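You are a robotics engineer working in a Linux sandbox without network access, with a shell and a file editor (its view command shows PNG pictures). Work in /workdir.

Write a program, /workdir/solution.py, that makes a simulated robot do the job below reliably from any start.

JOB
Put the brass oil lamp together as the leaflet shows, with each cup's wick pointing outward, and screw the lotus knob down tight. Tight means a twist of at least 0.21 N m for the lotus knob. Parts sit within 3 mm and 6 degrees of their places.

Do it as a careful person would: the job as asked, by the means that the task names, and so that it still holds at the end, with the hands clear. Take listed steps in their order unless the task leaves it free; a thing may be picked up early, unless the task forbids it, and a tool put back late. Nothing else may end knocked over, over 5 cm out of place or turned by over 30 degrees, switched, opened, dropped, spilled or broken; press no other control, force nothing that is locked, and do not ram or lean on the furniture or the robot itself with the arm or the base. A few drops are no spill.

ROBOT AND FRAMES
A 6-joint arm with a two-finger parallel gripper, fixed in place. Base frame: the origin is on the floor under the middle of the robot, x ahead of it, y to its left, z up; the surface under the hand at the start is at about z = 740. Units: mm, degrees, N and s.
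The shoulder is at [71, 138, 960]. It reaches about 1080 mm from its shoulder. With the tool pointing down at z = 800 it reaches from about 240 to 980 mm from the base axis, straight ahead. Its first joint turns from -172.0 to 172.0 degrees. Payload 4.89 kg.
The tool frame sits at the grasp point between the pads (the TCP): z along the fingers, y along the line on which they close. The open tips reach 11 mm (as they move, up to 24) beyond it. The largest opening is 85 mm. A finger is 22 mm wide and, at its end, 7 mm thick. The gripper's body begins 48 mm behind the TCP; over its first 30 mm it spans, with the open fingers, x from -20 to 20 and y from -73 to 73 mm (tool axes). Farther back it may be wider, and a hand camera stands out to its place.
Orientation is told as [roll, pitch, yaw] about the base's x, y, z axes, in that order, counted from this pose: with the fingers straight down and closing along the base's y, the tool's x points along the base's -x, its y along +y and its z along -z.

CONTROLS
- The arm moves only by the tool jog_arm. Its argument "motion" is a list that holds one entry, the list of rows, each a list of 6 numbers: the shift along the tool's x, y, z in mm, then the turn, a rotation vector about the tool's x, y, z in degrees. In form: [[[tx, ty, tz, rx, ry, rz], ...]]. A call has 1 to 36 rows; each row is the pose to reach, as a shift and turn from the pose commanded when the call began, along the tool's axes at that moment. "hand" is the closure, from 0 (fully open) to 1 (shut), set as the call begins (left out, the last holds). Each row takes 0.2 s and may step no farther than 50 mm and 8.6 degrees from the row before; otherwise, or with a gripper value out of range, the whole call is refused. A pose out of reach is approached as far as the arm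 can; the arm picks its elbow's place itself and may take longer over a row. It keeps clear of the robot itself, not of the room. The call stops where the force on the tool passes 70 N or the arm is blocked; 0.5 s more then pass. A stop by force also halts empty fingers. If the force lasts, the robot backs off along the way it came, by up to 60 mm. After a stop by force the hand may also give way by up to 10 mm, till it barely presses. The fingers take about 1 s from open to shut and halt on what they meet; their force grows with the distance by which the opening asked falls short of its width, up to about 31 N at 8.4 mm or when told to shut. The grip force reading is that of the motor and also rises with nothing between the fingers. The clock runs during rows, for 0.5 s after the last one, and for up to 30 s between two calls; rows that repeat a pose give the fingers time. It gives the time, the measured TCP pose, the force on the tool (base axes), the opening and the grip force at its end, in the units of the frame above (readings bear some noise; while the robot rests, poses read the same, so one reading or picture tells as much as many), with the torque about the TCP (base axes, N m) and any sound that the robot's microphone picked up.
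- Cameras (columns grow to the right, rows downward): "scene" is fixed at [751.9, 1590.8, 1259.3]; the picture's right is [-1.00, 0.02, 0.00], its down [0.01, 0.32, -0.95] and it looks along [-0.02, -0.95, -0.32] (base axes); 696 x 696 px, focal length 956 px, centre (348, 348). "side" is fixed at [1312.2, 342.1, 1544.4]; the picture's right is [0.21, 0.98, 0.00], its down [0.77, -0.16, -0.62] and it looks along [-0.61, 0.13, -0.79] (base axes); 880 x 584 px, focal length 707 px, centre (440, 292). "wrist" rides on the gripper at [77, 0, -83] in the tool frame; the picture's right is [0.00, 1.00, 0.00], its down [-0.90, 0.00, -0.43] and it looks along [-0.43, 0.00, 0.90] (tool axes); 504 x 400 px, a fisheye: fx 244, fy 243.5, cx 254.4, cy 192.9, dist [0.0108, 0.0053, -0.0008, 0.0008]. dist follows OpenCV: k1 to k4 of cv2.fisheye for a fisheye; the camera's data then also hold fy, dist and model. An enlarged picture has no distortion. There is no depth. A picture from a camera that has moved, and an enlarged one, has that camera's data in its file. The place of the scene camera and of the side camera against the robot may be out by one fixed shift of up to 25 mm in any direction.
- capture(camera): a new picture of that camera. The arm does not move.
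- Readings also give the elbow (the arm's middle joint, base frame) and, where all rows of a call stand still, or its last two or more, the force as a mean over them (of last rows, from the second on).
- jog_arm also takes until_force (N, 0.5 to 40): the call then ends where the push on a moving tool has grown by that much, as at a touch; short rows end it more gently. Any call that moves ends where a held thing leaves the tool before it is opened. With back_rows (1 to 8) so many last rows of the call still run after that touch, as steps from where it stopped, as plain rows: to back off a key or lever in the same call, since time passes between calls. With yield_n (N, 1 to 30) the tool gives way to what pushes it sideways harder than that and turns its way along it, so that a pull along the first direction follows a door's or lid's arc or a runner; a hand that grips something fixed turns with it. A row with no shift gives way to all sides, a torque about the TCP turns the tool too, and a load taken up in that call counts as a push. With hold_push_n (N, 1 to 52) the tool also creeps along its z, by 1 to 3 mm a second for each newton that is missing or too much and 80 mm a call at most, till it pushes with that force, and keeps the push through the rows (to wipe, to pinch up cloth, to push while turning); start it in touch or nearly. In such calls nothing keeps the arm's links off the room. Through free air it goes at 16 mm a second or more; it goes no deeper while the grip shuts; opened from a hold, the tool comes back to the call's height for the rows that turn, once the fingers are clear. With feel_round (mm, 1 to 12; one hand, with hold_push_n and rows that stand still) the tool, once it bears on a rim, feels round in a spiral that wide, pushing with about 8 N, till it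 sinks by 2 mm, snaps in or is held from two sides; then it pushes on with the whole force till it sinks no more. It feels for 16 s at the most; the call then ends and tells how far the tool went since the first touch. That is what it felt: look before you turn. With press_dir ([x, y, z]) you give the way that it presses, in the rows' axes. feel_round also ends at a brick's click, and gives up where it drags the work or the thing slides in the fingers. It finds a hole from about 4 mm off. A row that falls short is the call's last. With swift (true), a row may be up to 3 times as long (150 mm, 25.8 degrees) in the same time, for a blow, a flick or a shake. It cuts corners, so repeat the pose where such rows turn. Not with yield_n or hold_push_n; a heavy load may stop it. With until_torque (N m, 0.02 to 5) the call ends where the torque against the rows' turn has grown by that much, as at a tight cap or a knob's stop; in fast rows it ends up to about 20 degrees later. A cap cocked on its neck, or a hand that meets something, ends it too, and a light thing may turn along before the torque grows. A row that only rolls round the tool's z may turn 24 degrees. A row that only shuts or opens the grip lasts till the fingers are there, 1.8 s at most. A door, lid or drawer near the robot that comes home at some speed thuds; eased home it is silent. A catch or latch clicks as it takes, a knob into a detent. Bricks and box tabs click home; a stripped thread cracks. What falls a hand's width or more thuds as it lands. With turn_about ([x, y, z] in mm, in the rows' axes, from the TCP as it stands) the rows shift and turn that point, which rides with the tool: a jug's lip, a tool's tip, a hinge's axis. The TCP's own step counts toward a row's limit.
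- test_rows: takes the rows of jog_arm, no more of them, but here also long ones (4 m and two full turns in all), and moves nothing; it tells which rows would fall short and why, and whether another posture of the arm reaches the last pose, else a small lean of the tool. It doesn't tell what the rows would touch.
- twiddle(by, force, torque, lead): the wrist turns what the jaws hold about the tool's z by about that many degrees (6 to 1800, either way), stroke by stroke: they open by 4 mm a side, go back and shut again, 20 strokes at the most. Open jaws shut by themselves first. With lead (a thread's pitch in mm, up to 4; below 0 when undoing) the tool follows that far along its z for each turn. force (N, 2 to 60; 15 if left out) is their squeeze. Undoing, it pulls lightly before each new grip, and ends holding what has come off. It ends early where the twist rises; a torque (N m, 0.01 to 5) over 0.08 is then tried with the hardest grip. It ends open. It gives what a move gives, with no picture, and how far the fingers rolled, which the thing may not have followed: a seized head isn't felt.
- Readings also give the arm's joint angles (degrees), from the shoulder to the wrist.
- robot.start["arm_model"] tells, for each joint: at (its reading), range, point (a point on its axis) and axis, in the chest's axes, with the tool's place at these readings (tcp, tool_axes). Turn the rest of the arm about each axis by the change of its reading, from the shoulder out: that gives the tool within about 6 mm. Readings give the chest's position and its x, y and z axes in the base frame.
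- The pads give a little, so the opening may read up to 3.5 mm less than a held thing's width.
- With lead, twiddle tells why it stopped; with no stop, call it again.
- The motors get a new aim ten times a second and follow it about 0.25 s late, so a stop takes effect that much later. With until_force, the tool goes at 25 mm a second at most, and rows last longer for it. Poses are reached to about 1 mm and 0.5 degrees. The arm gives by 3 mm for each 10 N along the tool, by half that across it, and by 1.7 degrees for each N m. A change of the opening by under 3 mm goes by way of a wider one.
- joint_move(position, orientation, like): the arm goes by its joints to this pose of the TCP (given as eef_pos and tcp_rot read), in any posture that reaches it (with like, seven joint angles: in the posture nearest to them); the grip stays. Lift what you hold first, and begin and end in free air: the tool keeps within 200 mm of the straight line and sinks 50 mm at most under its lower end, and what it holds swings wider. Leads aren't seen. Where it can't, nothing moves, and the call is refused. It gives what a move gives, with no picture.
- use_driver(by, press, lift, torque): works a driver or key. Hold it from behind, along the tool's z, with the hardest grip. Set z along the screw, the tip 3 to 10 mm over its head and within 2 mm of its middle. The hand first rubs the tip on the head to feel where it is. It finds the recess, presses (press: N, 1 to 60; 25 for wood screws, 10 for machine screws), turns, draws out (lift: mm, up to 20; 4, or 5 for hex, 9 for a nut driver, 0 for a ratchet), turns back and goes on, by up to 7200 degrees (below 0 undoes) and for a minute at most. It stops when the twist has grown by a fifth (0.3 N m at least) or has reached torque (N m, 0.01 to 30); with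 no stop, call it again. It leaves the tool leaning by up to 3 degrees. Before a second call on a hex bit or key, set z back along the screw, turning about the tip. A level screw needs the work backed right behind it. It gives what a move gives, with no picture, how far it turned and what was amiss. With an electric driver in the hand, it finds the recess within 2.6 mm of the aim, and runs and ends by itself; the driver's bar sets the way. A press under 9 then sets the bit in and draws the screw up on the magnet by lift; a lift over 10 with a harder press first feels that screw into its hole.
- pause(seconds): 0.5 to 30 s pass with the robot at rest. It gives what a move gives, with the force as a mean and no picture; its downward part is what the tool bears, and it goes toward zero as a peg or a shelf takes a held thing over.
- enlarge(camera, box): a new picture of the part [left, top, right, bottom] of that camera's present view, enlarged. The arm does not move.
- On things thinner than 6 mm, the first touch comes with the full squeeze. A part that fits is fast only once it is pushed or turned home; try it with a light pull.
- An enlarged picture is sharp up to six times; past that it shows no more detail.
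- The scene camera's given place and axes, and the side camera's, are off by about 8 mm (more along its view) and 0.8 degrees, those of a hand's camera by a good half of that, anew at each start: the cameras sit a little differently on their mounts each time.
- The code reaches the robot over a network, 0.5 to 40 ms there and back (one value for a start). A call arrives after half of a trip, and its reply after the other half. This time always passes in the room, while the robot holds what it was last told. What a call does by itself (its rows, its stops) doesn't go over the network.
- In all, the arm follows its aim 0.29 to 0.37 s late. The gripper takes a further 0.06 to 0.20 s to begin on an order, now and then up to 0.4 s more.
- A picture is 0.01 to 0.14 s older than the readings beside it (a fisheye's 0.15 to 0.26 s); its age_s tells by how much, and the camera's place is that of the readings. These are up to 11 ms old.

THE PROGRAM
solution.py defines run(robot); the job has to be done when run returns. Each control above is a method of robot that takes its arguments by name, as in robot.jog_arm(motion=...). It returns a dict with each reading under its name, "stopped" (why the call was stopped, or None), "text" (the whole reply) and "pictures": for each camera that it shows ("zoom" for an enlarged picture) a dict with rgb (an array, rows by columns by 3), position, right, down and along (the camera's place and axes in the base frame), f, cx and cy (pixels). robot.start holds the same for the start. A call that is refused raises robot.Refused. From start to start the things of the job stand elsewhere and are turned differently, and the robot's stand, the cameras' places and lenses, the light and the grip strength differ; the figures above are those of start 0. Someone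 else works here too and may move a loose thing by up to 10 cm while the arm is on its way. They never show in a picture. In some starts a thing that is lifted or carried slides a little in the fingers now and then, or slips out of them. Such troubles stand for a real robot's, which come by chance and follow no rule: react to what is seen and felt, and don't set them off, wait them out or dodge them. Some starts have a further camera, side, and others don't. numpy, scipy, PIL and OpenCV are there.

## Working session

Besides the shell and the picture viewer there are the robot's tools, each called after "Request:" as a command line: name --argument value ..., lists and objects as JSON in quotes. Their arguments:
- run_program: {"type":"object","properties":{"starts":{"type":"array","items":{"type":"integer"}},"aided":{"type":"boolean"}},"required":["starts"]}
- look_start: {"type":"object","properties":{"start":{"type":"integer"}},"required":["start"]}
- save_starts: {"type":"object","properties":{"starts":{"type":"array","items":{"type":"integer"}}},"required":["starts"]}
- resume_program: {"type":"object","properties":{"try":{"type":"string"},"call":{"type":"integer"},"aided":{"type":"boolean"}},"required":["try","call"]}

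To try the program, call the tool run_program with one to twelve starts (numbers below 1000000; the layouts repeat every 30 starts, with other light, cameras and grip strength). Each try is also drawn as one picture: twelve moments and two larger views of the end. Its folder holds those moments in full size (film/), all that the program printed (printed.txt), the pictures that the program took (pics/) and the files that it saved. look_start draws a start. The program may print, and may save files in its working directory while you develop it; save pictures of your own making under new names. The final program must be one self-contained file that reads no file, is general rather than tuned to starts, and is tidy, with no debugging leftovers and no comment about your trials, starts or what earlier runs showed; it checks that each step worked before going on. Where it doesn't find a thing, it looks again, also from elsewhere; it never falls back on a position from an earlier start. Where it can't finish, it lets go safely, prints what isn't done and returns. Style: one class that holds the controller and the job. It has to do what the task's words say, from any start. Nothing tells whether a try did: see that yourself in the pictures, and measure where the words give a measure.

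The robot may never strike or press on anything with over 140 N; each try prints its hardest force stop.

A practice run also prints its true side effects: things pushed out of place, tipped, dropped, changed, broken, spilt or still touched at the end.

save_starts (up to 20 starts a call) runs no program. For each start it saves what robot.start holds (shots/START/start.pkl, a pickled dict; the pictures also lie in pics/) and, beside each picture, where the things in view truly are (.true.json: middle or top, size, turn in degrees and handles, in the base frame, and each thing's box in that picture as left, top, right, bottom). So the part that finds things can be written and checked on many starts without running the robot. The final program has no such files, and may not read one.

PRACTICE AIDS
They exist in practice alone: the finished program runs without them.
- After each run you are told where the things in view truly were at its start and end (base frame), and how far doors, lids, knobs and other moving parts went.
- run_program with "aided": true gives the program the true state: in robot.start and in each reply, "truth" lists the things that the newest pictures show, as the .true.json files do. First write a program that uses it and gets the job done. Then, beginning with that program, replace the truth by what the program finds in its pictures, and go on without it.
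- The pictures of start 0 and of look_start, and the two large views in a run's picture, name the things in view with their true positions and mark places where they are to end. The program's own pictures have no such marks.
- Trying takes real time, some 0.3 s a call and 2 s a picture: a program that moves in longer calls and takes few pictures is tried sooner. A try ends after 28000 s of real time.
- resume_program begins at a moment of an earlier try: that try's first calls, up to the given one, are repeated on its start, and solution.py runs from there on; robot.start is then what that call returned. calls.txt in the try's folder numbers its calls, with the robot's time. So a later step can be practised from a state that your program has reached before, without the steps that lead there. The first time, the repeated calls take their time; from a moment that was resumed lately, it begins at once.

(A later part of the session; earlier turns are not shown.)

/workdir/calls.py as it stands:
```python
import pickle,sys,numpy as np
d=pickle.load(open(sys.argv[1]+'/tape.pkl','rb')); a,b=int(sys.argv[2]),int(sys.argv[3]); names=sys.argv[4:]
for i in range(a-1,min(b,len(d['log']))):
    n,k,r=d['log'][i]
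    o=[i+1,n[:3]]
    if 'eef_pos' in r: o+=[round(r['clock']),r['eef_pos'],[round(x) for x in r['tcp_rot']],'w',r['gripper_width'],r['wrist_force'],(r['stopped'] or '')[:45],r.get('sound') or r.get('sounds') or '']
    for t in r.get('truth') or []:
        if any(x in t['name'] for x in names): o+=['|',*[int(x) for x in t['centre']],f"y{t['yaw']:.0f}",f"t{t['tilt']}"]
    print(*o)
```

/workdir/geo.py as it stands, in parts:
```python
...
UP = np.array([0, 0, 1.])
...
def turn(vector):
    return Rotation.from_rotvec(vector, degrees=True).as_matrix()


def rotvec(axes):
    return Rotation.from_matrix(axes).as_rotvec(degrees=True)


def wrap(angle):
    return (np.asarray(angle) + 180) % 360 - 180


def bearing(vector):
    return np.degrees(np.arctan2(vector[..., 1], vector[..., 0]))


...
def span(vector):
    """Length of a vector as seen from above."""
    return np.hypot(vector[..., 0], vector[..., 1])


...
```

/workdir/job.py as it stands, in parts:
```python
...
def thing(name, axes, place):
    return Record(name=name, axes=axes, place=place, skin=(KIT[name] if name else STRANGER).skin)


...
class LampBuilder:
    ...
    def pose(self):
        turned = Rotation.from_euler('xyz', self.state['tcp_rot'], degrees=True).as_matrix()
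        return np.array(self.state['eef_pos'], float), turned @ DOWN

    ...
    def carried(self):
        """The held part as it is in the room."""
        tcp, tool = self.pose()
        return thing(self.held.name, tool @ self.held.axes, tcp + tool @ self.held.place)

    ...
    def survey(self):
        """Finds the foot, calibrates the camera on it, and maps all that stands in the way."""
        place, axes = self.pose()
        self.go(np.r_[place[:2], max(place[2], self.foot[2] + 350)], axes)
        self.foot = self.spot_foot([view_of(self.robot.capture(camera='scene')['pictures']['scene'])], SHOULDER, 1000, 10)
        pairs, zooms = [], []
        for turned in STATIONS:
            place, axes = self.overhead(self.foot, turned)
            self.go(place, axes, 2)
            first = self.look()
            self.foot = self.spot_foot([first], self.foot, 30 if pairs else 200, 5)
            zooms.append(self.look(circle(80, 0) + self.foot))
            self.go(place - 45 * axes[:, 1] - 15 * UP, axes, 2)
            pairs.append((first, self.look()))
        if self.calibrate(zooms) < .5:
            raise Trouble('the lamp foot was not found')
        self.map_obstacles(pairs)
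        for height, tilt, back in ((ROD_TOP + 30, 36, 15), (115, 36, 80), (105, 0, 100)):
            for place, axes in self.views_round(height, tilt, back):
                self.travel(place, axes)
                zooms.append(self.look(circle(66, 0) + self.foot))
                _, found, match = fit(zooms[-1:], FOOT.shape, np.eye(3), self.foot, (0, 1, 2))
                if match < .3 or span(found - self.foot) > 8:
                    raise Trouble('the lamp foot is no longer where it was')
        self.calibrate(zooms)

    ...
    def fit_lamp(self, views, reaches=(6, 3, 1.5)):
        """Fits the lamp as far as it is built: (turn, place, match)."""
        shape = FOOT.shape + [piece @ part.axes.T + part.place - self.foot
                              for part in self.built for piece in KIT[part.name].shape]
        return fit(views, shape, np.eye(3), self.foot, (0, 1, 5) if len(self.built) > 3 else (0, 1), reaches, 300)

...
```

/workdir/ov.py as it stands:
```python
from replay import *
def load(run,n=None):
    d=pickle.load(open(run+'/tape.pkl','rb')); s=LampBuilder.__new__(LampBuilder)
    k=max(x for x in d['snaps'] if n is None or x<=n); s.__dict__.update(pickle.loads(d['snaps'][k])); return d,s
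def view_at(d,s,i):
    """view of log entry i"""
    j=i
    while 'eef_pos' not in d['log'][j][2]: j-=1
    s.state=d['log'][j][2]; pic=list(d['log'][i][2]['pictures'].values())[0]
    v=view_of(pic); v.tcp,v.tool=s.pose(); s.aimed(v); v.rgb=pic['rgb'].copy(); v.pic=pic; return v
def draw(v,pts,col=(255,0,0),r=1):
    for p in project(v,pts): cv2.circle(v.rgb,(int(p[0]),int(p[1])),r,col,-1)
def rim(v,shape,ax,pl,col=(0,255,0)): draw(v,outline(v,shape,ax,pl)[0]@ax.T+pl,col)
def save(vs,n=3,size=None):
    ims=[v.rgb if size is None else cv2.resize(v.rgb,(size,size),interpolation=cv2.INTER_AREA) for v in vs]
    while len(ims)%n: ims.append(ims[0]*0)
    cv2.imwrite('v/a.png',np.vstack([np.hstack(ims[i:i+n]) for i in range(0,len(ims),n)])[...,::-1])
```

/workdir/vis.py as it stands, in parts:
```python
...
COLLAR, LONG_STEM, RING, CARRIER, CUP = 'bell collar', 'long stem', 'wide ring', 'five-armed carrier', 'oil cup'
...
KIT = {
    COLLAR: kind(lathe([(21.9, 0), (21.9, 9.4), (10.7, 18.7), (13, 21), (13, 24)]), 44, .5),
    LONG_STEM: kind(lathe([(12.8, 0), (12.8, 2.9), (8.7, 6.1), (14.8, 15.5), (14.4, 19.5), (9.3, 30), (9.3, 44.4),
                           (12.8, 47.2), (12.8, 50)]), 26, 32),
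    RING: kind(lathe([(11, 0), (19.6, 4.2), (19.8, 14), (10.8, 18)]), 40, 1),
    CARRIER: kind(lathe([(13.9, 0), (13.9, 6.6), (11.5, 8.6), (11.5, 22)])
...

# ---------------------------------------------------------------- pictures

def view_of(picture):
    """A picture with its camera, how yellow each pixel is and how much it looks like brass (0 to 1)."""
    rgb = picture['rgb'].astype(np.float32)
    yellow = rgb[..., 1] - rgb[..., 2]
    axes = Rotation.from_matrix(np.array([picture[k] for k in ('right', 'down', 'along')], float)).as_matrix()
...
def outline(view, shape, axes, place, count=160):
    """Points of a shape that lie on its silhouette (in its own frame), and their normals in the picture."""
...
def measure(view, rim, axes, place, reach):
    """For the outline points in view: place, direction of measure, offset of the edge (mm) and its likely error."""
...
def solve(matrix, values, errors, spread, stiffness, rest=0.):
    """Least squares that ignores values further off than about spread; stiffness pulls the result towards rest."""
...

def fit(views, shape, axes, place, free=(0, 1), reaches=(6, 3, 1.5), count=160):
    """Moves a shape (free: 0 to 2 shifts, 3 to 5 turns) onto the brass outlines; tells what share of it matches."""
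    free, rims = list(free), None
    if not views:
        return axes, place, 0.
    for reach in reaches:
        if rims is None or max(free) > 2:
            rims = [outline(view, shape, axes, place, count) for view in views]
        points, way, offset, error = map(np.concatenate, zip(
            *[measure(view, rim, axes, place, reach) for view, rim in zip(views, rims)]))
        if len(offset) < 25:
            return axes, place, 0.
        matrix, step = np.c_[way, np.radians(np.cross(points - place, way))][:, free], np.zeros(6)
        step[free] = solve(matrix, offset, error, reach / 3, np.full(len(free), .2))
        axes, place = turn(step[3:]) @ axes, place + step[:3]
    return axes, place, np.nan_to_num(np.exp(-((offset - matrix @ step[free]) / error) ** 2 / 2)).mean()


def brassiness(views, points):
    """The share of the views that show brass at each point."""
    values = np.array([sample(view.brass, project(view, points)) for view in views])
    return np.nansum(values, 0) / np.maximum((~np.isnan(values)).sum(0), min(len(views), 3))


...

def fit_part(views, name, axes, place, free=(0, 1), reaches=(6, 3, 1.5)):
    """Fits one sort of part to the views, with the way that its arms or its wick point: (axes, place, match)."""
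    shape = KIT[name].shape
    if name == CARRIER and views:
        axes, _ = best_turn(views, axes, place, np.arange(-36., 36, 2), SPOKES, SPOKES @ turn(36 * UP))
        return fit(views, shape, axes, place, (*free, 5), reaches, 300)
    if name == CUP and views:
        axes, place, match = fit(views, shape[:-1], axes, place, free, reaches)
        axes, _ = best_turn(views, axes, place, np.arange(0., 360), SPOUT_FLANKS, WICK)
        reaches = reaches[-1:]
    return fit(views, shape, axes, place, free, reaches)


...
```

```bash
cd /workdir && python3 calls.py runs/022_start4 244 249 cup | cut -c1-330; python3 calls.py runs/022_start2 122 141 'long stem' bowl| cut -c1-330; python3 - <<'EOF'
import pickle,glob
for f in sorted(glob.glob('/workdir/runs/022_*/tape.pkl')):
    d=pickle.load(open(f,'rb'))
    print(f[-22:-9],[(i+1,r['heard']) for i,(n,k,r) in enumerate(d['log']) if r.get('heard')])
EOF
for s in 1 2 4 7 8 9 12; do echo == $s; grep held runs/022_start$s/log.txt | grep same | awk '{printf "%s %s,%s %s m%s t%s dz%s %s; ", $1,$4,$6,$8,$10,$12,$13,$14}' | tr -d '[]' | sed 's/,,/,/g;s/same=/s/g'; echo; done
```

```text
244 jog 381 [41.0, 714.6, 774.0] [0, 0, -168] w 35.7 [0.3, 0.1, 1.0]   | 176 931 754 y-3 t0 | 222 831 878 y113 t4 | 303 816 877 y43 t4 | 104 860 754 y-141 t0 | 38 710 754 y-136 t0
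245 enl | 176 931 754 y-3 t0 | 222 831 878 y113 t4 | 303 816 877 y43 t4 | 104 860 754 y-141 t0 | 38 710 754 y-136 t0
246 jog 382 [39.9, 714.2, 824.4] [0, 0, -168] w 35.7 [0.3, -0.7, -0.3]   | 176 931 754 y-3 t0 | 222 831 878 y113 t4 | 303 816 877 y43 t4 | 104 860 754 y-141 t0 | 37 710 804 y-136 t0
247 jog 385 [35.4, 688.4, 1011.6] [0, 0, -178] w 35.7 [0.3, 0.3, -0.9]   | 176 931 754 y-3 t0 | 222 831 878 y113 t4 | 303 816 877 y43 t4 | 104 860 754 y-141 t0 | 31 685 991 y-146 t0
248 jog 388 [105.9, 707.4, 1011.7] [0, 0, 114] w 0.2 [0.8, 0.0, -0.2] stopped in row 12: the held thing left the to  | 176 931 754 y-3 t0 | 222 831 878 y113 t4 | 303 816 877 y43 t4 | 104 860 754 y-141 t0 | 92 815 754 y137 t0
249 jog 393 [260.1, 740.8, 1088.6] [0, -8, -134] w 0.2 [0.2, 0.5, 0.1]   | 176 931 754 y-3 t0 | 222 831 878 y113 t4 | 303 816 877 y43 t4 | 104 860 754 y-141 t0 | 92 815 754 y137 t0
122 jog 171 [448.0, 732.2, 799.8] [0, -36, 120] w 40.4 [-0.6, 0.1, -0.3]   | 448 737 765 y142 t0 | 355 662 753 y-101 t0
123 jog 173 [448.1, 732.2, 800.0] [0, -36, 120] w 24.0 [0.1, -0.3, -0.1]   | 447 736 765 y142 t1 | 355 662 753 y-101 t0
124 enl | 447 736 765 y142 t1 | 355 662 753 y-101 t0
125 jog 174 [445.5, 733.3, 848.8] [0, -36, 120] w 24.0 [0.6, 0.6, -0.7]   | 444 737 814 y142 t1 | 355 662 753 y-101 t0
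126 jog 176 [441.5, 737.5, 1075.6] [0, -36, 120] w 24.0 [-0.3, -0.4, -1.1]   | 440 741 1035 y143 t4 | 355 662 753 y-101 t0
127 jog 178 [322.0, 806.3, 1074.1] [0, -36, 120] w 24.0 [-0.7, 0.4, -1.1]   | 320 810 1033 y143 t4 | 355 662 753 y-101 t0
128 jog 179 [318.0, 809.0, 1056.0] [0, -36, 120] w 24.0 [-0.1, -0.6, -1.7]   | 316 813 1015 y143 t4 | 355 662 753 y-101 t0
129 enl | 316 813 1015 y143 t4 | 355 662 753 y-101 t0
130 enl | 316 813 1015 y143 t4 | 355 662 753 y-101 t0
131 jog 181 [319.9, 808.0, 1037.3] [0, -36, 120] w 24.0 [0.2, 0.5, -1.8]   | 318 812 997 y143 t4 | 355 662 753 y-101 t0
132 jog 182 [319.2, 811.5, 1036.0] [-1, -36, 120] w 24.0 [0.5, -0.8, 0.2]   | 318 815 995 y143 t4 | 355 662 753 y-101 t0
133 jog 183 [317.7, 810.1, 1032.8] [0, -36, 119] w 24.0 [0.8, -1.2, -0.1]   | 316 813 992 y142 t2 | 355 662 753 y-101 t0
134 jog 184 [317.6, 809.5, 1030.2] [0, -36, 120] w 24.0 [-0.8, -0.4, -1.3]   | 316 812 990 y142 t2 | 355 662 753 y-101 t0
135 jog 186 [319.2, 809.0, 1024.5] [0, -36, 120] w 24.0 [0.0, 0.0, -1.2]   | 317 812 984 y142 t3 | 355 662 753 y-101 t0
136 jog 193 [318.0, 811.2, 859.6] [0, -36, 120] w 24.0 [0.2, -0.2, 3.1]   | 317 813 819 y142 t0 | 355 662 753 y-101 t0
137 jog 194 [318.1, 810.3, 859.4] [-1, -37, 120] w 24.0 [-2.0, 5.1, 13.4]   | 317 813 819 y142 t1 | 355 662 753 y-101 t0
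138 jog 196 [319.7, 812.1, 1042.9] [0, -36, 120] w 24.0 [-0.6, -0.7, -0.6]   | 318 814 1002 y142 t0 | 355 662 753 y-101 t0
139 jog 198 [294.2, 744.4, 973.2] [0, -36, 120] w 0.0 [0.2, -0.3, 0.5] stopped in row 5: the held thing left the too  | 327 687 758 y-74 t101 | 354 665 758 y-104 t19
140 jog 202 [304.2, 728.9, 1088.7] [0, -8, -138] w 0.0 [-0.8, -0.1, 0.8]   | 327 685 759 y-73 t104 | 354 662 756 y-103 t13
141 cap | 327 685 759 y-73 t104 | 354 662 756 y-103 t13
ns/022_start1 []
s/022_start10 []
s/022_start12 []
ns/022_start2 [(139, 'thud')]
ns/022_start4 [(248, 'thud')]
ns/022_start7 []
ns/022_start8 []
ns/022_start9 [(299, 'thud, thud, thud, thud')]
== 1
110 -0.62,2.29 2.5, m0.63 t0 dz-0.0 s0.62; 130 0.42,0.94 1.7, m0.65 t0 dz-0.0 s0.63; 150 -2.29,1.29 -5.6, m0.52 t0 dz0.0 s0.52; 170 -1.82,2.9 11.7, m0.19 t1 dz-4.0 s0.04; 193 0.62,0.12 1.9, m0.59 t0 dz-0.0 s0.58; 216 -0.75,1.06 0.3, m0.37 t0 dz-0.0 s0.39; 237 -2.61,2.2 -0.6, m0.4 t0 dz-0.0 s0.34; 259 -1.24,1.65 -0.3, m0.45 t0 dz0.0 s0.42; 279 0.14,-0.02 1.5, m0.69 t0 dz-0.0 s0.68; 301 0.3,-0.11 0.7, m0.81 t0 dz1.0 s0.82; 319 0.31,-0.08 0.3, m0.45 t0 dz-0.0 s0.44; 336 -0.5,0.25 -14.8, m0.34 t0 dz0.0 s0.32; 356 0.11,-0.67 -1.0, m0.73 t0 dz1.0 s0.53; 359 0.06,-0.41 -0.4, m0.76 t0 dz0.0 s0.58; 386 0.34,-0.54 -1.0, m0.6 t1 dz0.0 s0.47; 
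== 2
109 0.15,2.14 3.2, m0.55 t0 dz0.0 s0.53; 129 2.22,5.45 -4.4, m0.67 t4 dz-7.0 s0.11; 
== 4
113 -0.58,1.93 1.8, m0.54 t0 dz-0.0 s0.55; 135 0.23,1.02 4.3, m0.53 t0 dz0.0 s0.51; 155 -5.05,0.58 -13.4, m0.58 t0 dz0.0 s0.09; 181 2.04,-1.05 7.3, m0.27 t1 dz-3.0 s0.08; 206 0.24,-0.22 1.4, m0.5 t0 dz-1.0 s0.51; 229 -0.35,0.31 0.8, m0.66 t0 dz-0.0 s0.65; 296 0.44,0.05 2.2, m0.33 t0 dz-0.0 s0.32; 319 0.84,-0.81 2.1, m0.45 t0 dz-0.0 s0.46; 342 -2.42,0.09 -3.5, m0.77 t0 dz0.0 s0.77; 356 4.98,-4.16 10.9, m0.24 t0 dz0.0 s0.28; 381 0.14,1.72 0.5, m0.6 t0 dz-2.0 s0.22; 399 0.05,2.44 0.1, m0.64 t0 dz-2.0 s0.22; 419 -4.33,4.58 -7.5, m0.63 t0 dz0.0 s0.64; 436 -0.43,1.35 1.7, m0.48 t0 dz0.0 s0.44; 
== 7
113 -0.85,2.67 1.6, m0.55 t0 dz0.0 s0.56; 135 0.19,1.41 3.8, m0.6 t0 dz0.0 s0.61; 152 -1.4,0.95 -3.1, m0.61 t0 dz-0.0 s0.6; 169 0.04,-0.56 2.1, m0.29 t0 dz-0.0 s0.22; 194 0.09,0.16 2.0, m0.67 t0 dz1.0 s0.66; 217 0.23,0.26 1.5, m0.69 t0 dz-0.0 s0.69; 238 -0.85,1.31 1.2, m0.37 t0 dz-0.0 s0.32; 261 -2.15,0.41 -3.3, m0.6 t0 dz-0.0 s0.61; 
== 8
107 -0.45,1.73 1.8, m0.56 t0 dz-0.0 s0.57; 127 -0.1,1.37 2.4, m0.58 t0 dz-0.0 s0.58; 147 -3.22,1.3 -6.8, m0.56 t0 dz0.0 s0.53; 164 -0.78,-0.04 -2.7, m0.26 t0 dz0.0 s0.24; 188 0.25,-0.03 1.7, m0.66 t0 dz0.0 s0.66; 212 -0.37,0.42 0.8, m0.67 t0 dz-0.0 s0.66; 238 -0.73,0.69 0.6, m0.48 t0 dz0.0 s0.47; 261 -1.75,1.49 0.0, m0.44 t0 dz-0.0 s0.39; 282 0.93,-0.36 1.9, m0.52 t0 dz-0.0 s0.53; 305 0.17,-0.32 0.1, m0.84 t0 dz-0.0 s0.85; 323 0.51,0.05 -0.1, m0.69 t0 dz0.0 s0.69; 343 -1.33,1.15 -16.4, m0.34 t0 dz-0.0 s0.35; 360 -1.81,3.82 4.0, m0.46 t0 dz0.0 s0.42; 
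== 9
108 -1.26,0.88 -0.5, m0.68 t1 dz0.0 s0.67; 127 0.15,-0.27 0.1, m0.74 t0 dz-0.0 s0.77; 147 -5.97,0.86 -8.4, m0.46 t1 dz-0.0 s0.49; 183 -0.83,1.2 -10.6, m0.12 t1 dz-0.0 s0.09; 207 -0.5,0.68 1.0, m0.61 t0 dz0.0 s0.6; 232 -1.52,2.07 4.8, m0.39 t1 dz1.0 s0.32; 253 -0.32,0.78 0.2, m0.34 t0 dz-0.0 s0.34; 275 -0.66,0.99 0.8, m0.54 t0 dz1.0 s0.5; 301 0.43,-0.48 1.8, m0.6 t0 dz-0.0 s0.59; 307 0.38,-0.22 1.6, m0.67 t0 dz1.0 s0.63; 
== 12
112 1.74,0.95 2.5, m0.47 t0 dz-1.0 s0.12; 132 0.01,0.45 1.2, m0.59 t0 dz-1.0 s0.58; 149 -3.29,2.56 -4.8, m0.48 t0 dz0.0 s0.43; 220 -0.01,-0.25 0.0, m0.7 t0 dz-1.0 s0.71; 242 -0.41,0.71 0.7, m0.64 t0 dz1.0 s0.63; 264 -0.87,1.11 -0.1, m0.42 t0 dz-0.0 s0.39; 288 0.34,0.58 1.2, m0.65 t0 dz-1.0 s0.65; 309 -1.08,1.41 0.2, m0.42 t1 dz-0.0 s0.38; 329 0.14,0.15 1.8, m0.68 t0 dz-0.0 s0.68; 351 0.15,-0.24 0.3, m0.78 t0 dz-0.0 s0.79; 370 0.04,0.0 -0.3, m0.66 t0 dz0.0 s0.66; 390 -1.84,2.34 -4.0, m0.75 t0 dz0.0 s0.72; 409 0.44,-0.28 0.6, m0.6 t0 dz0.0 s0.6; 412 0.51,-0.49 0.4, m0.59 t0 dz-0.0 s0.6; 
```

```bash
cd /workdir
cat > held_data.py <<'EOF'
from ov import *
import re,ast
out=[]
for run in sys.argv[1:]:
    d=pickle.load(open(run+'/tape.pkl','rb')); L=open(run+'/log.txt').read().split('\n')
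    held=None
    for l in L:
        m=re.match(r'\[(\d+) \d+s\] (\w+) (.*)',l)
        if not m: continue
        n,what,rest=int(m.group(1)),m.group(2),m.group(3)
        if what=='plan':
            s=LampBuilder.__new__(LampBuilder); s.__dict__.update(pickle.loads(d['snaps'][n]))
        if what=='seen': delta=np.array(ast.literal_eval(rest[:rest.index(']')+1])); dyaw=float(rest.split()[-1]); nseen=n
        if what=='gripped':
            s.state=d['log'][n-1][2]; tcp,tool=s.pose()
            p=min([p for p in s.loose if p.name],key=lambda p:span(p.place-tcp-24*tool[:,2]))
            tilt=np.degrees(np.arcsin(tool[2,0]*-1))
            ax=turn(dyaw*UP)@p.axes if (p.name==CARRIER or tilt<15) else p.axes
            held=thing(p.name,tool.T@ax,(p.place+delta-tcp)@tool*[1,0,1]); k=0
        if what=='held':
            v=view_at(d,s,n-1); s.held=held; c=s.carried()
            ts=[t for t in d['log'][n-1][2]['truth'] if t['name']==c.name]
            if not ts: continue
            t=min(ts,key=lambda t:np.linalg.norm(c.place-t['centre']))
            out.append(dict(run=run[5:],n=n,k=k,name=c.name,pic=v.pic,tcp=v.tcp,tool=v.tool,mount=s.mount,axes=c.axes,place=c.place,truth=t,foot=s.foot,width=s.state['gripper_width'],built=[(b.name,b.axes,b.place) for b in s.built])); k+=1
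pickle.dump(out,open('held.pkl','wb')); print(len(out))
EOF
python3 held_data.py runs/021_start* runs/022_start{1,2,4,7,8,9,12}; ls -la held.pkl; cat > t13.py <<'EOF'
from ov import *
H=pickle.load(open('held.pkl','rb'))
print(H[0]['truth'])
e=[(h['run'],h['n'],h['k'],round(float(wrap(h['truth']['yaw']-bearing(h['axes'][:,0]))),1), round(float(wrap(bearing(h['axes'][:,0])-bearing(h['tool'][:,1])+90)))) for h in H if h['name']==CUP]
print([(x[3],x[4]) for x in e if x[2]==0]); print([x[3] for x in e if x[2]==1])
EOF
python3 t13.py
```

```text
207
-rw-r--r-- 1 agent agent 158066773 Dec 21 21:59 held.pkl
{'name': 'bell collar', 'centre': [469.0, -335.0, 803.0], 'size': [44.0, 44.0, 24.0], 'yaw': 6.0, 'tilt': 0, 'foot_top_z': [791.0, 815.0]}
[(-0.5, -30), (-0.5, 177), (1.0, 145), (-0.5, -157), (-1.0, -31), (-0.5, -150), (1.5, 149), (1.0, 146), (-1.5, -30), (-1.0, -145), (-1.5, -35), (-0.5, -149), (-0.5, -30), (-1.0, -36), (1.5, 147), (1.0, 150), (0.5, 147), (-1.5, -33), (-0.5, -146), (-0.5, -5), (1.0, 31), (0.5, 178), (1.0, 146), (0.5, 159), (1.5, 161), (-0.5, -34), (-1.0, -25), (0.0, -169), (-0.5, 15), (-0.5, -36), (-1.0, 0), (1.0, 146), (1.5, 162), (1.0, 148), (-0.5, -21), (0.0, -177), (0.5, 149), (-1.0, -31), (1.0, 21), (0.5, 6), (-1.5, -148), (0.5, 35), (0.5, 146), (1.0, 32)]
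[-0.3, -0.0, 1.0, -0.8, -1.6, -0.7, 1.6, -4.5, -1.1, -1.7, -1.4, -0.6, -0.8, -1.6, 0.7, 0.9, 0.6, -1.7, -0.7, -0.2, -0.4, 0.9, 0.5, 0.7, -1.1, -0.1, -0.1, -0.6, -1.2, -0.2, 1.2, 1.5, 1.1, -0.4, -0.2, 0.7, -1.1, 0.2, 0.4, -1.1, 0.3, 0.3, 0.6]
```

```bash
cd /workdir && grep -n -E 'plan oil|check|placed' runs/022_start8/log.txt | sed -n 4,14p | cut -c1-150; python3 calls.py runs/022_start8 186 226 carrier cup | awk '{o=""; n=split($0,a,"|"); for(i=2;i<=n;i++){split(a[i],b," "); if(b[3]>800) o=o"|"a[i]}; print a[1] o}' | grep -v enl | cut -c1-220
```

```text
42:[174 285s] placed  0 862.0
43:[178 291s] check [-0.4, -0.27, 0.0] 1.7 0.75
44:[178 291s] plan oil cup room 1.0 tilt 0 yaw 84.0 end 6.0
53:[198 323s] placed -5.0 4 861.0
54:[202 330s] check [0.27, 0.08, 0.0] -0.8 0.54
55:[202 330s] plan oil cup room 1.0 tilt 0 yaw 102.0 end 77.3
64:[222 359s] placed -3.0 4 861.0
65:[226 368s] check [0.38, -0.14, 0.0] -0.5 0.52
66:[226 368s] plan oil cup room 1.0 tilt 0 yaw 84.0 end -67.2
74:[244 396s] placed 0.0 4 864.0
75:[249 407s] check [-0.19, 0.48, 0.0] -1.5 0.47
186 jog 309 [638.1, 457.8, 1038.6] [0, 0, 49] w 35.5 [-0.3, -0.7, -0.1]   | 616 476 873 y168 t0 | 644 459 1018 y12 t0 
187 jog 311 [678.5, 477.1, 935.0] [0, 0, 42] w 35.5 [0.0, -0.4, -0.1]   | 616 476 873 y168 t0 | 684 477 914 y5 t0 
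190 jog 313 [678.6, 476.3, 916.5] [0, 0, 42] w 35.5 [-0.1, -0.4, -0.3]   | 616 476 873 y168 t0 | 684 477 895 y5 t0 
191 jog 314 [678.3, 478.0, 915.2] [0, 0, 41] w 35.5 [0.9, -0.2, -0.8]   | 616 476 873 y168 t0 | 684 478 894 y5 t0 
192 jog 315 [678.6, 476.7, 913.1] [0, 0, 41] w 35.5 [-0.2, 0.3, 0.2]   | 616 476 873 y168 t0 | 685 477 892 y5 t0 
193 jog 316 [678.3, 477.5, 912.8] [0, 0, 42] w 35.5 [-0.2, 0.1, -0.2]   | 616 476 873 y168 t0 | 684 478 892 y5 t1 
194 jog 318 [679.0, 477.0, 903.6] [0, 0, 42] w 35.5 [-0.1, 1.2, -0.6]   | 616 476 873 y168 t0 | 685 477 882 y5 t1 
195 jog 319 [679.0, 477.7, 899.6] [0, 0, 41] w 35.5 [-1.1, -0.3, 0.0]   | 616 476 873 y168 t3 | 685 478 879 y5 t0 
196 jog 320 [678.3, 477.5, 898.6] [0, 0, 41] w 35.5 [2.4, 0.3, 2.7]   | 616 476 874 y168 t4 | 685 478 878 y5 t0 
197 jog 322 [678.0, 476.5, 896.8] [0, 0, 41] w 46.6 [0.6, -0.6, 0.1]   | 616 476 874 y168 t4 | 685 477 877 y1 t4 
198 jog 323 [678.2, 476.7, 956.2] [0, 0, 41] w 46.6 [0.4, 0.0, 0.9]   | 616 476 874 y168 t4 | 685 477 877 y1 t4 
199 jog 326 [585.6, 480.0, 1089.9] [0, -8, -19] w 46.6 [-0.1, 0.9, 0.7]   | 616 476 874 y168 t4 | 685 477 877 y1 t4 
201 jog 330 [619.7, 440.7, 1090.3] [0, -8, 100] w 46.6 [-0.3, 0.4, -0.1]   | 616 476 874 y168 t4 | 685 477 877 y1 t4 
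203 jog 335 [755.9, 375.7, 833.1] [0, 0, 102] w 50.8 [0.2, -0.9, 0.4]   | 616 476 874 y168 t4 | 685 477 877 y1 t4 
205 jog 338 [754.5, 377.7, 774.3] [0, 0, 102] w 50.8 [0.5, -0.4, -0.3]   | 616 476 874 y168 t4 | 685 477 877 y1 t4 
206 jog 340 [754.5, 377.7, 774.4] [0, 0, 102] w 36.1 [1.8, 0.4, 0.5]   | 616 476 874 y168 t4 | 685 477 877 y1 t4 
208 jog 341 [754.7, 376.8, 823.6] [0, 0, 102] w 36.1 [0.4, -0.9, -0.7]   | 616 476 874 y168 t4 | 754 381 803 y101 t0 | 685 477 877 y1 t4 
209 jog 343 [736.7, 356.1, 1013.2] [0, 0, 101] w 36.1 [-0.7, -0.3, -0.6]   | 616 476 874 y168 t4 | 736 361 992 y100 t0 | 685 477 877 y1 t4 
210 jog 345 [635.3, 497.9, 1013.0] [0, 0, 80] w 36.1 [-1.0, -0.2, -0.1]   | 616 476 874 y168 t4 | 636 503 992 y80 t0 | 685 477 877 y1 t4 
211 jog 347 [628.9, 533.6, 934.6] [0, 0, 77] w 36.1 [0.0, 0.1, 0.0]   | 616 476 874 y168 t4 | 630 538 914 y77 t0 | 685 477 877 y1 t4 
214 jog 349 [629.7, 534.8, 916.2] [0, 0, 77] w 36.1 [0.4, 0.3, -0.1]   | 616 476 874 y168 t4 | 631 540 895 y77 t0 | 685 477 877 y1 t4 
215 jog 350 [628.7, 533.6, 914.0] [0, 0, 77] w 36.1 [0.0, 0.8, -0.2]   | 616 476 874 y168 t4 | 630 538 893 y77 t0 | 685 477 877 y1 t4 
216 jog 351 [629.8, 535.1, 913.6] [0, 0, 77] w 36.1 [1.1, -0.2, -0.1]   | 616 476 874 y168 t4 | 631 540 893 y77 t0 | 685 477 877 y1 t4 
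217 jog 352 [629.1, 533.9, 911.2] [0, 0, 77] w 36.1 [-0.2, -0.3, 0.2]   | 616 476 874 y168 t4 | 630 538 890 y77 t0 | 685 477 877 y1 t4 
218 jog 354 [628.7, 533.9, 904.0] [0, 0, 77] w 36.1 [0.3, 0.5, -0.3]   | 616 476 874 y168 t4 | 630 539 883 y77 t0 | 685 477 877 y1 t4 
219 jog 355 [629.6, 534.1, 899.1] [0, 0, 77] w 36.1 [0.2, -0.2, 2.0]   | 616 477 873 y167 t4 | 631 539 878 y77 t0 | 685 477 878 y1 t4 
220 jog 356 [629.5, 534.1, 898.5] [0, 0, 77] w 36.1 [-0.4, 0.7, 5.5]   | 616 477 873 y167 t4 | 631 539 878 y77 t0 | 685 477 878 y1 t4 
221 jog 358 [629.5, 534.0, 898.5] [0, 0, 77] w 45.6 [0.6, 0.6, -0.2]   | 617 476 873 y167 t4 | 631 539 877 y74 t4 | 685 476 877 y1 t4 
222 jog 359 [628.7, 534.9, 955.8] [0, 0, 77] w 45.6 [0.0, -0.1, 0.2]   | 617 476 873 y167 t4 | 631 539 877 y74 t4 | 685 476 877 y1 t4 
223 jog 363 [588.0, 480.3, 1090.5] [0, -8, -20] w 45.6 [0.4, -0.7, 0.1]   | 617 476 873 y167 t4 | 631 539 877 y74 t4 | 685 476 877 y1 t4 
225 jog 368 [620.9, 440.6, 1089.4] [0, -8, 100] w 45.6 [-0.1, -0.2, 0.1]   | 617 476 873 y167 t4 | 631 539 877 y74 t4 | 685 476 877 y1 t4 
```

```bash
cd /workdir
python3 - <<'EOF'
s=open('vis.py').read()
a=s.index('def fit(views'); b=s.index('def brassiness')
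s=s[:a]+'''def fit(views, shape, axes, place, free=SHIFT, reaches=(6, 3, 1.5), count=160):
    """Moves a shape in the free ways onto the brass outlines: (axes, place, the share of it that matches)."""
    rims = None
    if not views:
        return axes, place, 0.
    for reach in reaches:
        if rims is None or free[:, 3:].any():
            rims = [outline(view, shape, axes, place, count) for view in views]
        points, way, offset, error = map(np.concatenate, zip(
            *[measure(view, rim, axes, place, reach) for view, rim in zip(views, rims)]))
        if len(offset) < 25:
            return axes, place, 0.
        matrix = np.c_[way, np.radians(np.cross(points - place, way))] @ free.T
        step = solve(matrix, offset, error, reach / 3, np.full(len(free), .2))
        axes, place = turn(step @ free[:, 3:]) @ axes, place + step @ free[:, :3]
    return axes, place, np.nan_to_num(np.exp(-((offset - matrix @ step) / error) ** 2 / 2)).mean()


'''+s[b:]
s=s.replace('''# ---------------------------------------------------------------- pictures
''','''# ---------------------------------------------------------------- pictures

ANY_WAY = np.eye(6)  # ways in which a fit may move a thing: shifts along and turns about x, y and z
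SHIFT, SHIFT_AND_TURN = ANY_WAY[:2], ANY_WAY[[0, 1, 5]]

''')
s=s.replace("def fit_part(views, name, axes, place, free=(0, 1), reaches=(6, 3, 1.5)):","def fit_part(views, name, axes, place, free=SHIFT, reaches=(6, 3, 1.5)):")
s=s.replace("(*free, 5), reaches, 300)","SHIFT_AND_TURN if free is SHIFT else free, reaches, 300)")
open('vis.py','w').write(s)
s=open('job.py').read()
s=s.replace("self.foot, (0, 1, 2))","self.foot, ANY_WAY[:3])").replace("(0, 1, 5) if len(self.built) > 3 else (0, 1)","SHIFT_AND_TURN if len(self.built) > 3 else SHIFT")
open('job.py','w').write(s)
EOF
cat > t14.py <<'EOF'
from ov import *
H=pickle.load(open('held.pkl','rb'))
def mk(h,hide=True):
    v=view_of(h['pic']); v.eye,v.axes=h['tcp']+h['tool']@h['mount'].at,h['mount'].axes@h['tool'].T; v.rgb=h['pic']['rgb'].copy()
    return v
def est(h,v,rot=True):
    k=KIT[h['name']]; y=h['tool'][:,1]; pinch=h['place']+(k.floor+6)*UP
    free=np.array([[0,0,1,0,0,0],np.r_[np.radians(np.cross(y,h['place']-pinch)),y]])[:1+rot]
    best=max((fit([v],k.shape,h['axes'],h['place']-d*UP,free,(3,1.5,1),300 if h['name']==CARRIER else 160) for d in (0,4,8)),key=lambda f:f[2])
    return (h['place']-best[1])[2],rotvec(best[0]@h['axes'].T)@y,best[2]
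if __name__=='__main__':
  for name in KIT:
    o=[]
    for h in H:
        if h['name']!=name: continue
        d,th,m=est(h,mk(h)); td=h['place'][2]-h['truth']['foot_top_z'][0]
        o.append(f"{'|' if h['k']==0 else ''}{d:.1f}/{th:.0f}/{m*10:.0f}"+(f"[{td:.0f},{h['truth']['tilt']}]" if abs(td)>1.4 or h['truth']['tilt']>1 else ''))
    print(name,' '.join(o))
EOF
python3 t14.py
```

```text
bell collar |2.2/6/4 0.8/2/4 |0.6/3/6 3.1/10/6[3,4] |0.9/3/4 0.8/3/5 |0.7/4/6 0.8/4/6 |0.1/0/6 1.4/4/6 |0.6/3/6 0.6/3/5 |0.8/2/6 0.9/3/5 |0.6/3/6 0.6/3/5 |-0.5/1/7 -0.5/1/7 |-0.1/-0/8 2.4/4/5
long stem |0.6/-2/6 0.7/-1/6 |0.3/-1/7 0.5/-2/6 |0.1/-0/6 0.1/-0/6 |0.5/-0/7 0.4/0/7 |-0.1/-0/4 6.2/-3/6[7,4] |-0.2/1/5 -0.2/-0/5 |-0.1/1/6 -0.2/1/6 |-0.4/0/6 -0.3/0/6 |-0.0/0/8 -0.1/0/8 |-0.1/0/6 -0.1/0/6
wide ring |0.7/-2/7 0.7/-2/6 |2.1/-6/8 2.0/3/6 |0.6/-1/7 0.7/-3/5 |0.7/-1/7 0.7/-1/5 |0.5/-1/8 -2.1/-9/4 |0.4/-1/8 0.6/-1/6 |-0.4/2/8 -0.4/2/5 |-6.4/8/3 -6.2/7/3 |0.8/-3/8 1.2/5/5
five-armed carrier |-0.5/0/7 -0.6/0/6 |-0.7/9/2[2,0] 5.4/-5/2 |1.8/-6/2 -0.8/3/2 |-0.2/-0/6 5.5/-11/1[4,1] |-0.6/2/4 3.9/-2/2[3,1] |0.0/-2/4 -0.9/3/3 |-0.3/-3/3 -0.2/-4/3 |2.1/-8/1 3.1/-6/1 |-0.2/-0/8 -0.2/-0/7
oil cup |-0.4/2/7 -0.4/2/7 |-0.5/2/7 -0.1/-0/3 |-0.1/1/7 -0.1/1/5 |-0.2/2/7 0.1/-0/2 |0.1/2/7 0.1/2/7 |0.1/1/7 0.5/-1/4 |-0.1/1/7 -0.1/1/4 |-0.0/1/7 -0.6/4/5 |0.1/2/6 0.1/2/7 |0.2/1/8 0.2/1/4 |-0.5/2/7 -0.5/2/6 |-0.2/2/7 -0.1/2/4 |-0.1/2/7 -0.1/2/6 |0.2/2/7 0.2/2/6 |0.2/1/7 0.2/1/4 |-0.2/1/7 -0.2/1/3 |0.5/1/7 0.5/1/4 |-0.4/2/7 -0.3/2/7 |-0.4/1/7 -0.4/2/5 |-0.4/2/7 -0.4/2/6 |-0.3/2/7 |-0.2/2/7 0.1/-2/3 |-0.3/2/7 -0.3/2/5 |-0.6/4/7 -0.5/3/7 |-0.5/1/6 -0.2/-1/3 |-0.4/2/7 -0.4/2/7 |-0.0/2/7 0.0/2/7 |0.3/1/7 0.3/1/3 |0.1/2/5 0.2/3/6 |-0.4/2/7 -0.4/2/7 |-0.3/2/7 -0.3/2/6 |-0.2/1/7 -0.2/1/5 |-0.3/1/7 -0.3/1/4 |0.1/2/7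 0.2/2/5 |-0.4/2/7 -0.4/2/6 |-0.5/2/7 -0.0/-2/3 |0.4/1/7 0.4/0/3 |-0.2/3/7 -0.2/3/5 |-0.4/2/7 -0.4/2/6 -0.2/2/7 |-0.1/1/7 -0.1/2/6 |0.2/1/7 0.2/1/4 |0.6/2/7 0.6/1/7 |0.2/1/7 0.2/1/4 |-0.3/2/7 -0.3/2/7
short stem |-0.2/0/7 -0.2/0/6 |0.1/0/7 0.0/1/8 |0.1/0/7 1.6/0/6[2,0] |-0.1/1/9 -0.1/1/8 |-0.1/0/8 -0.1/0/8
top bowl |-0.5/0/7 -0.3/0/5 |0.3/-0/7 0.2/0/4 |0.3/-0/7 2.4/0/6[2,0] |0.1/0/6 0.1/0/6 |0.2/-0/8 0.2/-0/7
small bead |0.0/3/7 1.3/-7/3 |-0.1/3/7 1.6/-13/3 |0.0/-0/7 -0.0/1/7 |0.1/3/7 1.8/-13/3 |-0.2/1/8 -0.1/-1/8
lotus knob |-0.9/0/5 -1.0/-1/5 |0.7/-4/5 -0.1/0/8 -0.2/0/8 0.2/1/6 |0.1/1/5 0.2/1/4 |-0.4/-0/6 -0.4/0/4 |-0.0/1/6 0.1/1/6 0.1/1/6
```

```bash
cd /workdir && cat > t15.py <<'EOF'
from t14 import *
vs=[]
for h in H:
    if h['name']!=CARRIER: continue
    v=mk(h); k=KIT[CARRIER]; rim(v,k.shape,h['axes'],h['place'])
    free=np.array([[0,0,1,0,0,0],[0,0,0,*h['tool'][:,1]],[0,0,0,0,0,1],[*np.cross(h['tool'][:,1],UP),0,0,0]])
    f=max((fit([v],k.shape,turn(a*UP)@h['axes'],h['place']-d*UP,free,(4,2,1),300) for d in(0,4) for a in(0,)),key=lambda f:f[2])
    rim(v,k.shape,f[0],f[1],(255,0,0))
    print(h['run'],h['n'],np.round(f[1]-h['place'],1),np.round(rotvec(f[0]@h['axes'].T),1),round(f[2],2),'truth dyaw',round(float((h['truth']['yaw']-90-bearing(h['axes'][:,0])+36)%72-36),1),h['truth']['tilt'],round(h['truth']['foot_top_z'][0]-h['place'][2],1))
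    v.rgb=v.rgb[120:360]; vs.append(v)
save(vs[2:8],2)
EOF
python3 t15.py
```

```text
021_start21 161 [-0.  -0.   0.5] [-0.   0.1  0.1] 0.66 truth dyaw 0.4 0 -0.4
021_start21 165 [-0.2 -0.3  0.4] [-0.1  0.1  0.2] 0.58 truth dyaw 0.4 0 0.1
021_start3 179 [-0.3  0.2 -0.8] [ 0.  -0.  -6.3] 0.71 truth dyaw -6.8 0 -1.8
021_start3 183 [-0.5  0.  -1. ] [ 0.   0.  -6.4] 0.66 truth dyaw -6.5 0 -1.3
021_start6 198 [-0.  -0.1  0.1] [ 0.3 -0.  -3.1] 0.66 truth dyaw -3.5 0 -0.7
021_start6 202 [-0.  -0.2 -0.1] [ 0.4 -0.  -3.1] 0.58 truth dyaw -2.9 0 -0.9
022_start1 165 [ 0.1 -0.   0.1] [0.  0.2 0.2] 0.65 truth dyaw -0.1 0 0.3
022_start1 170 [ 1.   0.4 -1.6] [-0.1  0.1  7.6] 0.46 truth dyaw 7.1 1 -3.7
022_start4 176 [ 0.7 -0.2  0.8] [-0.  -0.1  1.4] 0.77 truth dyaw 1.0 0 0.0
022_start4 181 [1.2 0.1 0.5] [ 0.  -0.6  4. ] 0.61 truth dyaw 2.8 1 -2.8
022_start7 164 [-0.1 -0.   0.4] [-0.   0.   1.8] 0.72 truth dyaw 1.9 0 0.2
022_start7 169 [-0.  -0.   0.4] [-0.   0.1  2.1] 0.65 truth dyaw 1.6 0 -0.2
022_start8 159 [ 0.1 -0.2  0.4] [0.5 0.3 1.6] 0.64 truth dyaw 1.7 0 0.2
022_start8 164 [ 0.2 -0.1  0.3] [0.2 0.3 1.7] 0.57 truth dyaw 1.8 0 0.1
022_start9 178 [ 0.3 -0.1  0.2] [0.2 0.3 4.1] 0.63 truth dyaw 4.4 0 0.2
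022_start9 183 [ 0.3  0.  -0.1] [0.  0.2 4.7] 0.54 truth dyaw 4.7 1 -0.5
022_start12 215 [ 0.1 -0.1  0.3] [ 0.   0.1 -0.1] 0.77 truth dyaw 0.3 0 0.2
022_start12 220 [ 0.1 -0.   0.3] [-0.  -0.  -0.1] 0.71 truth dyaw 0.2 0 -0.5
```

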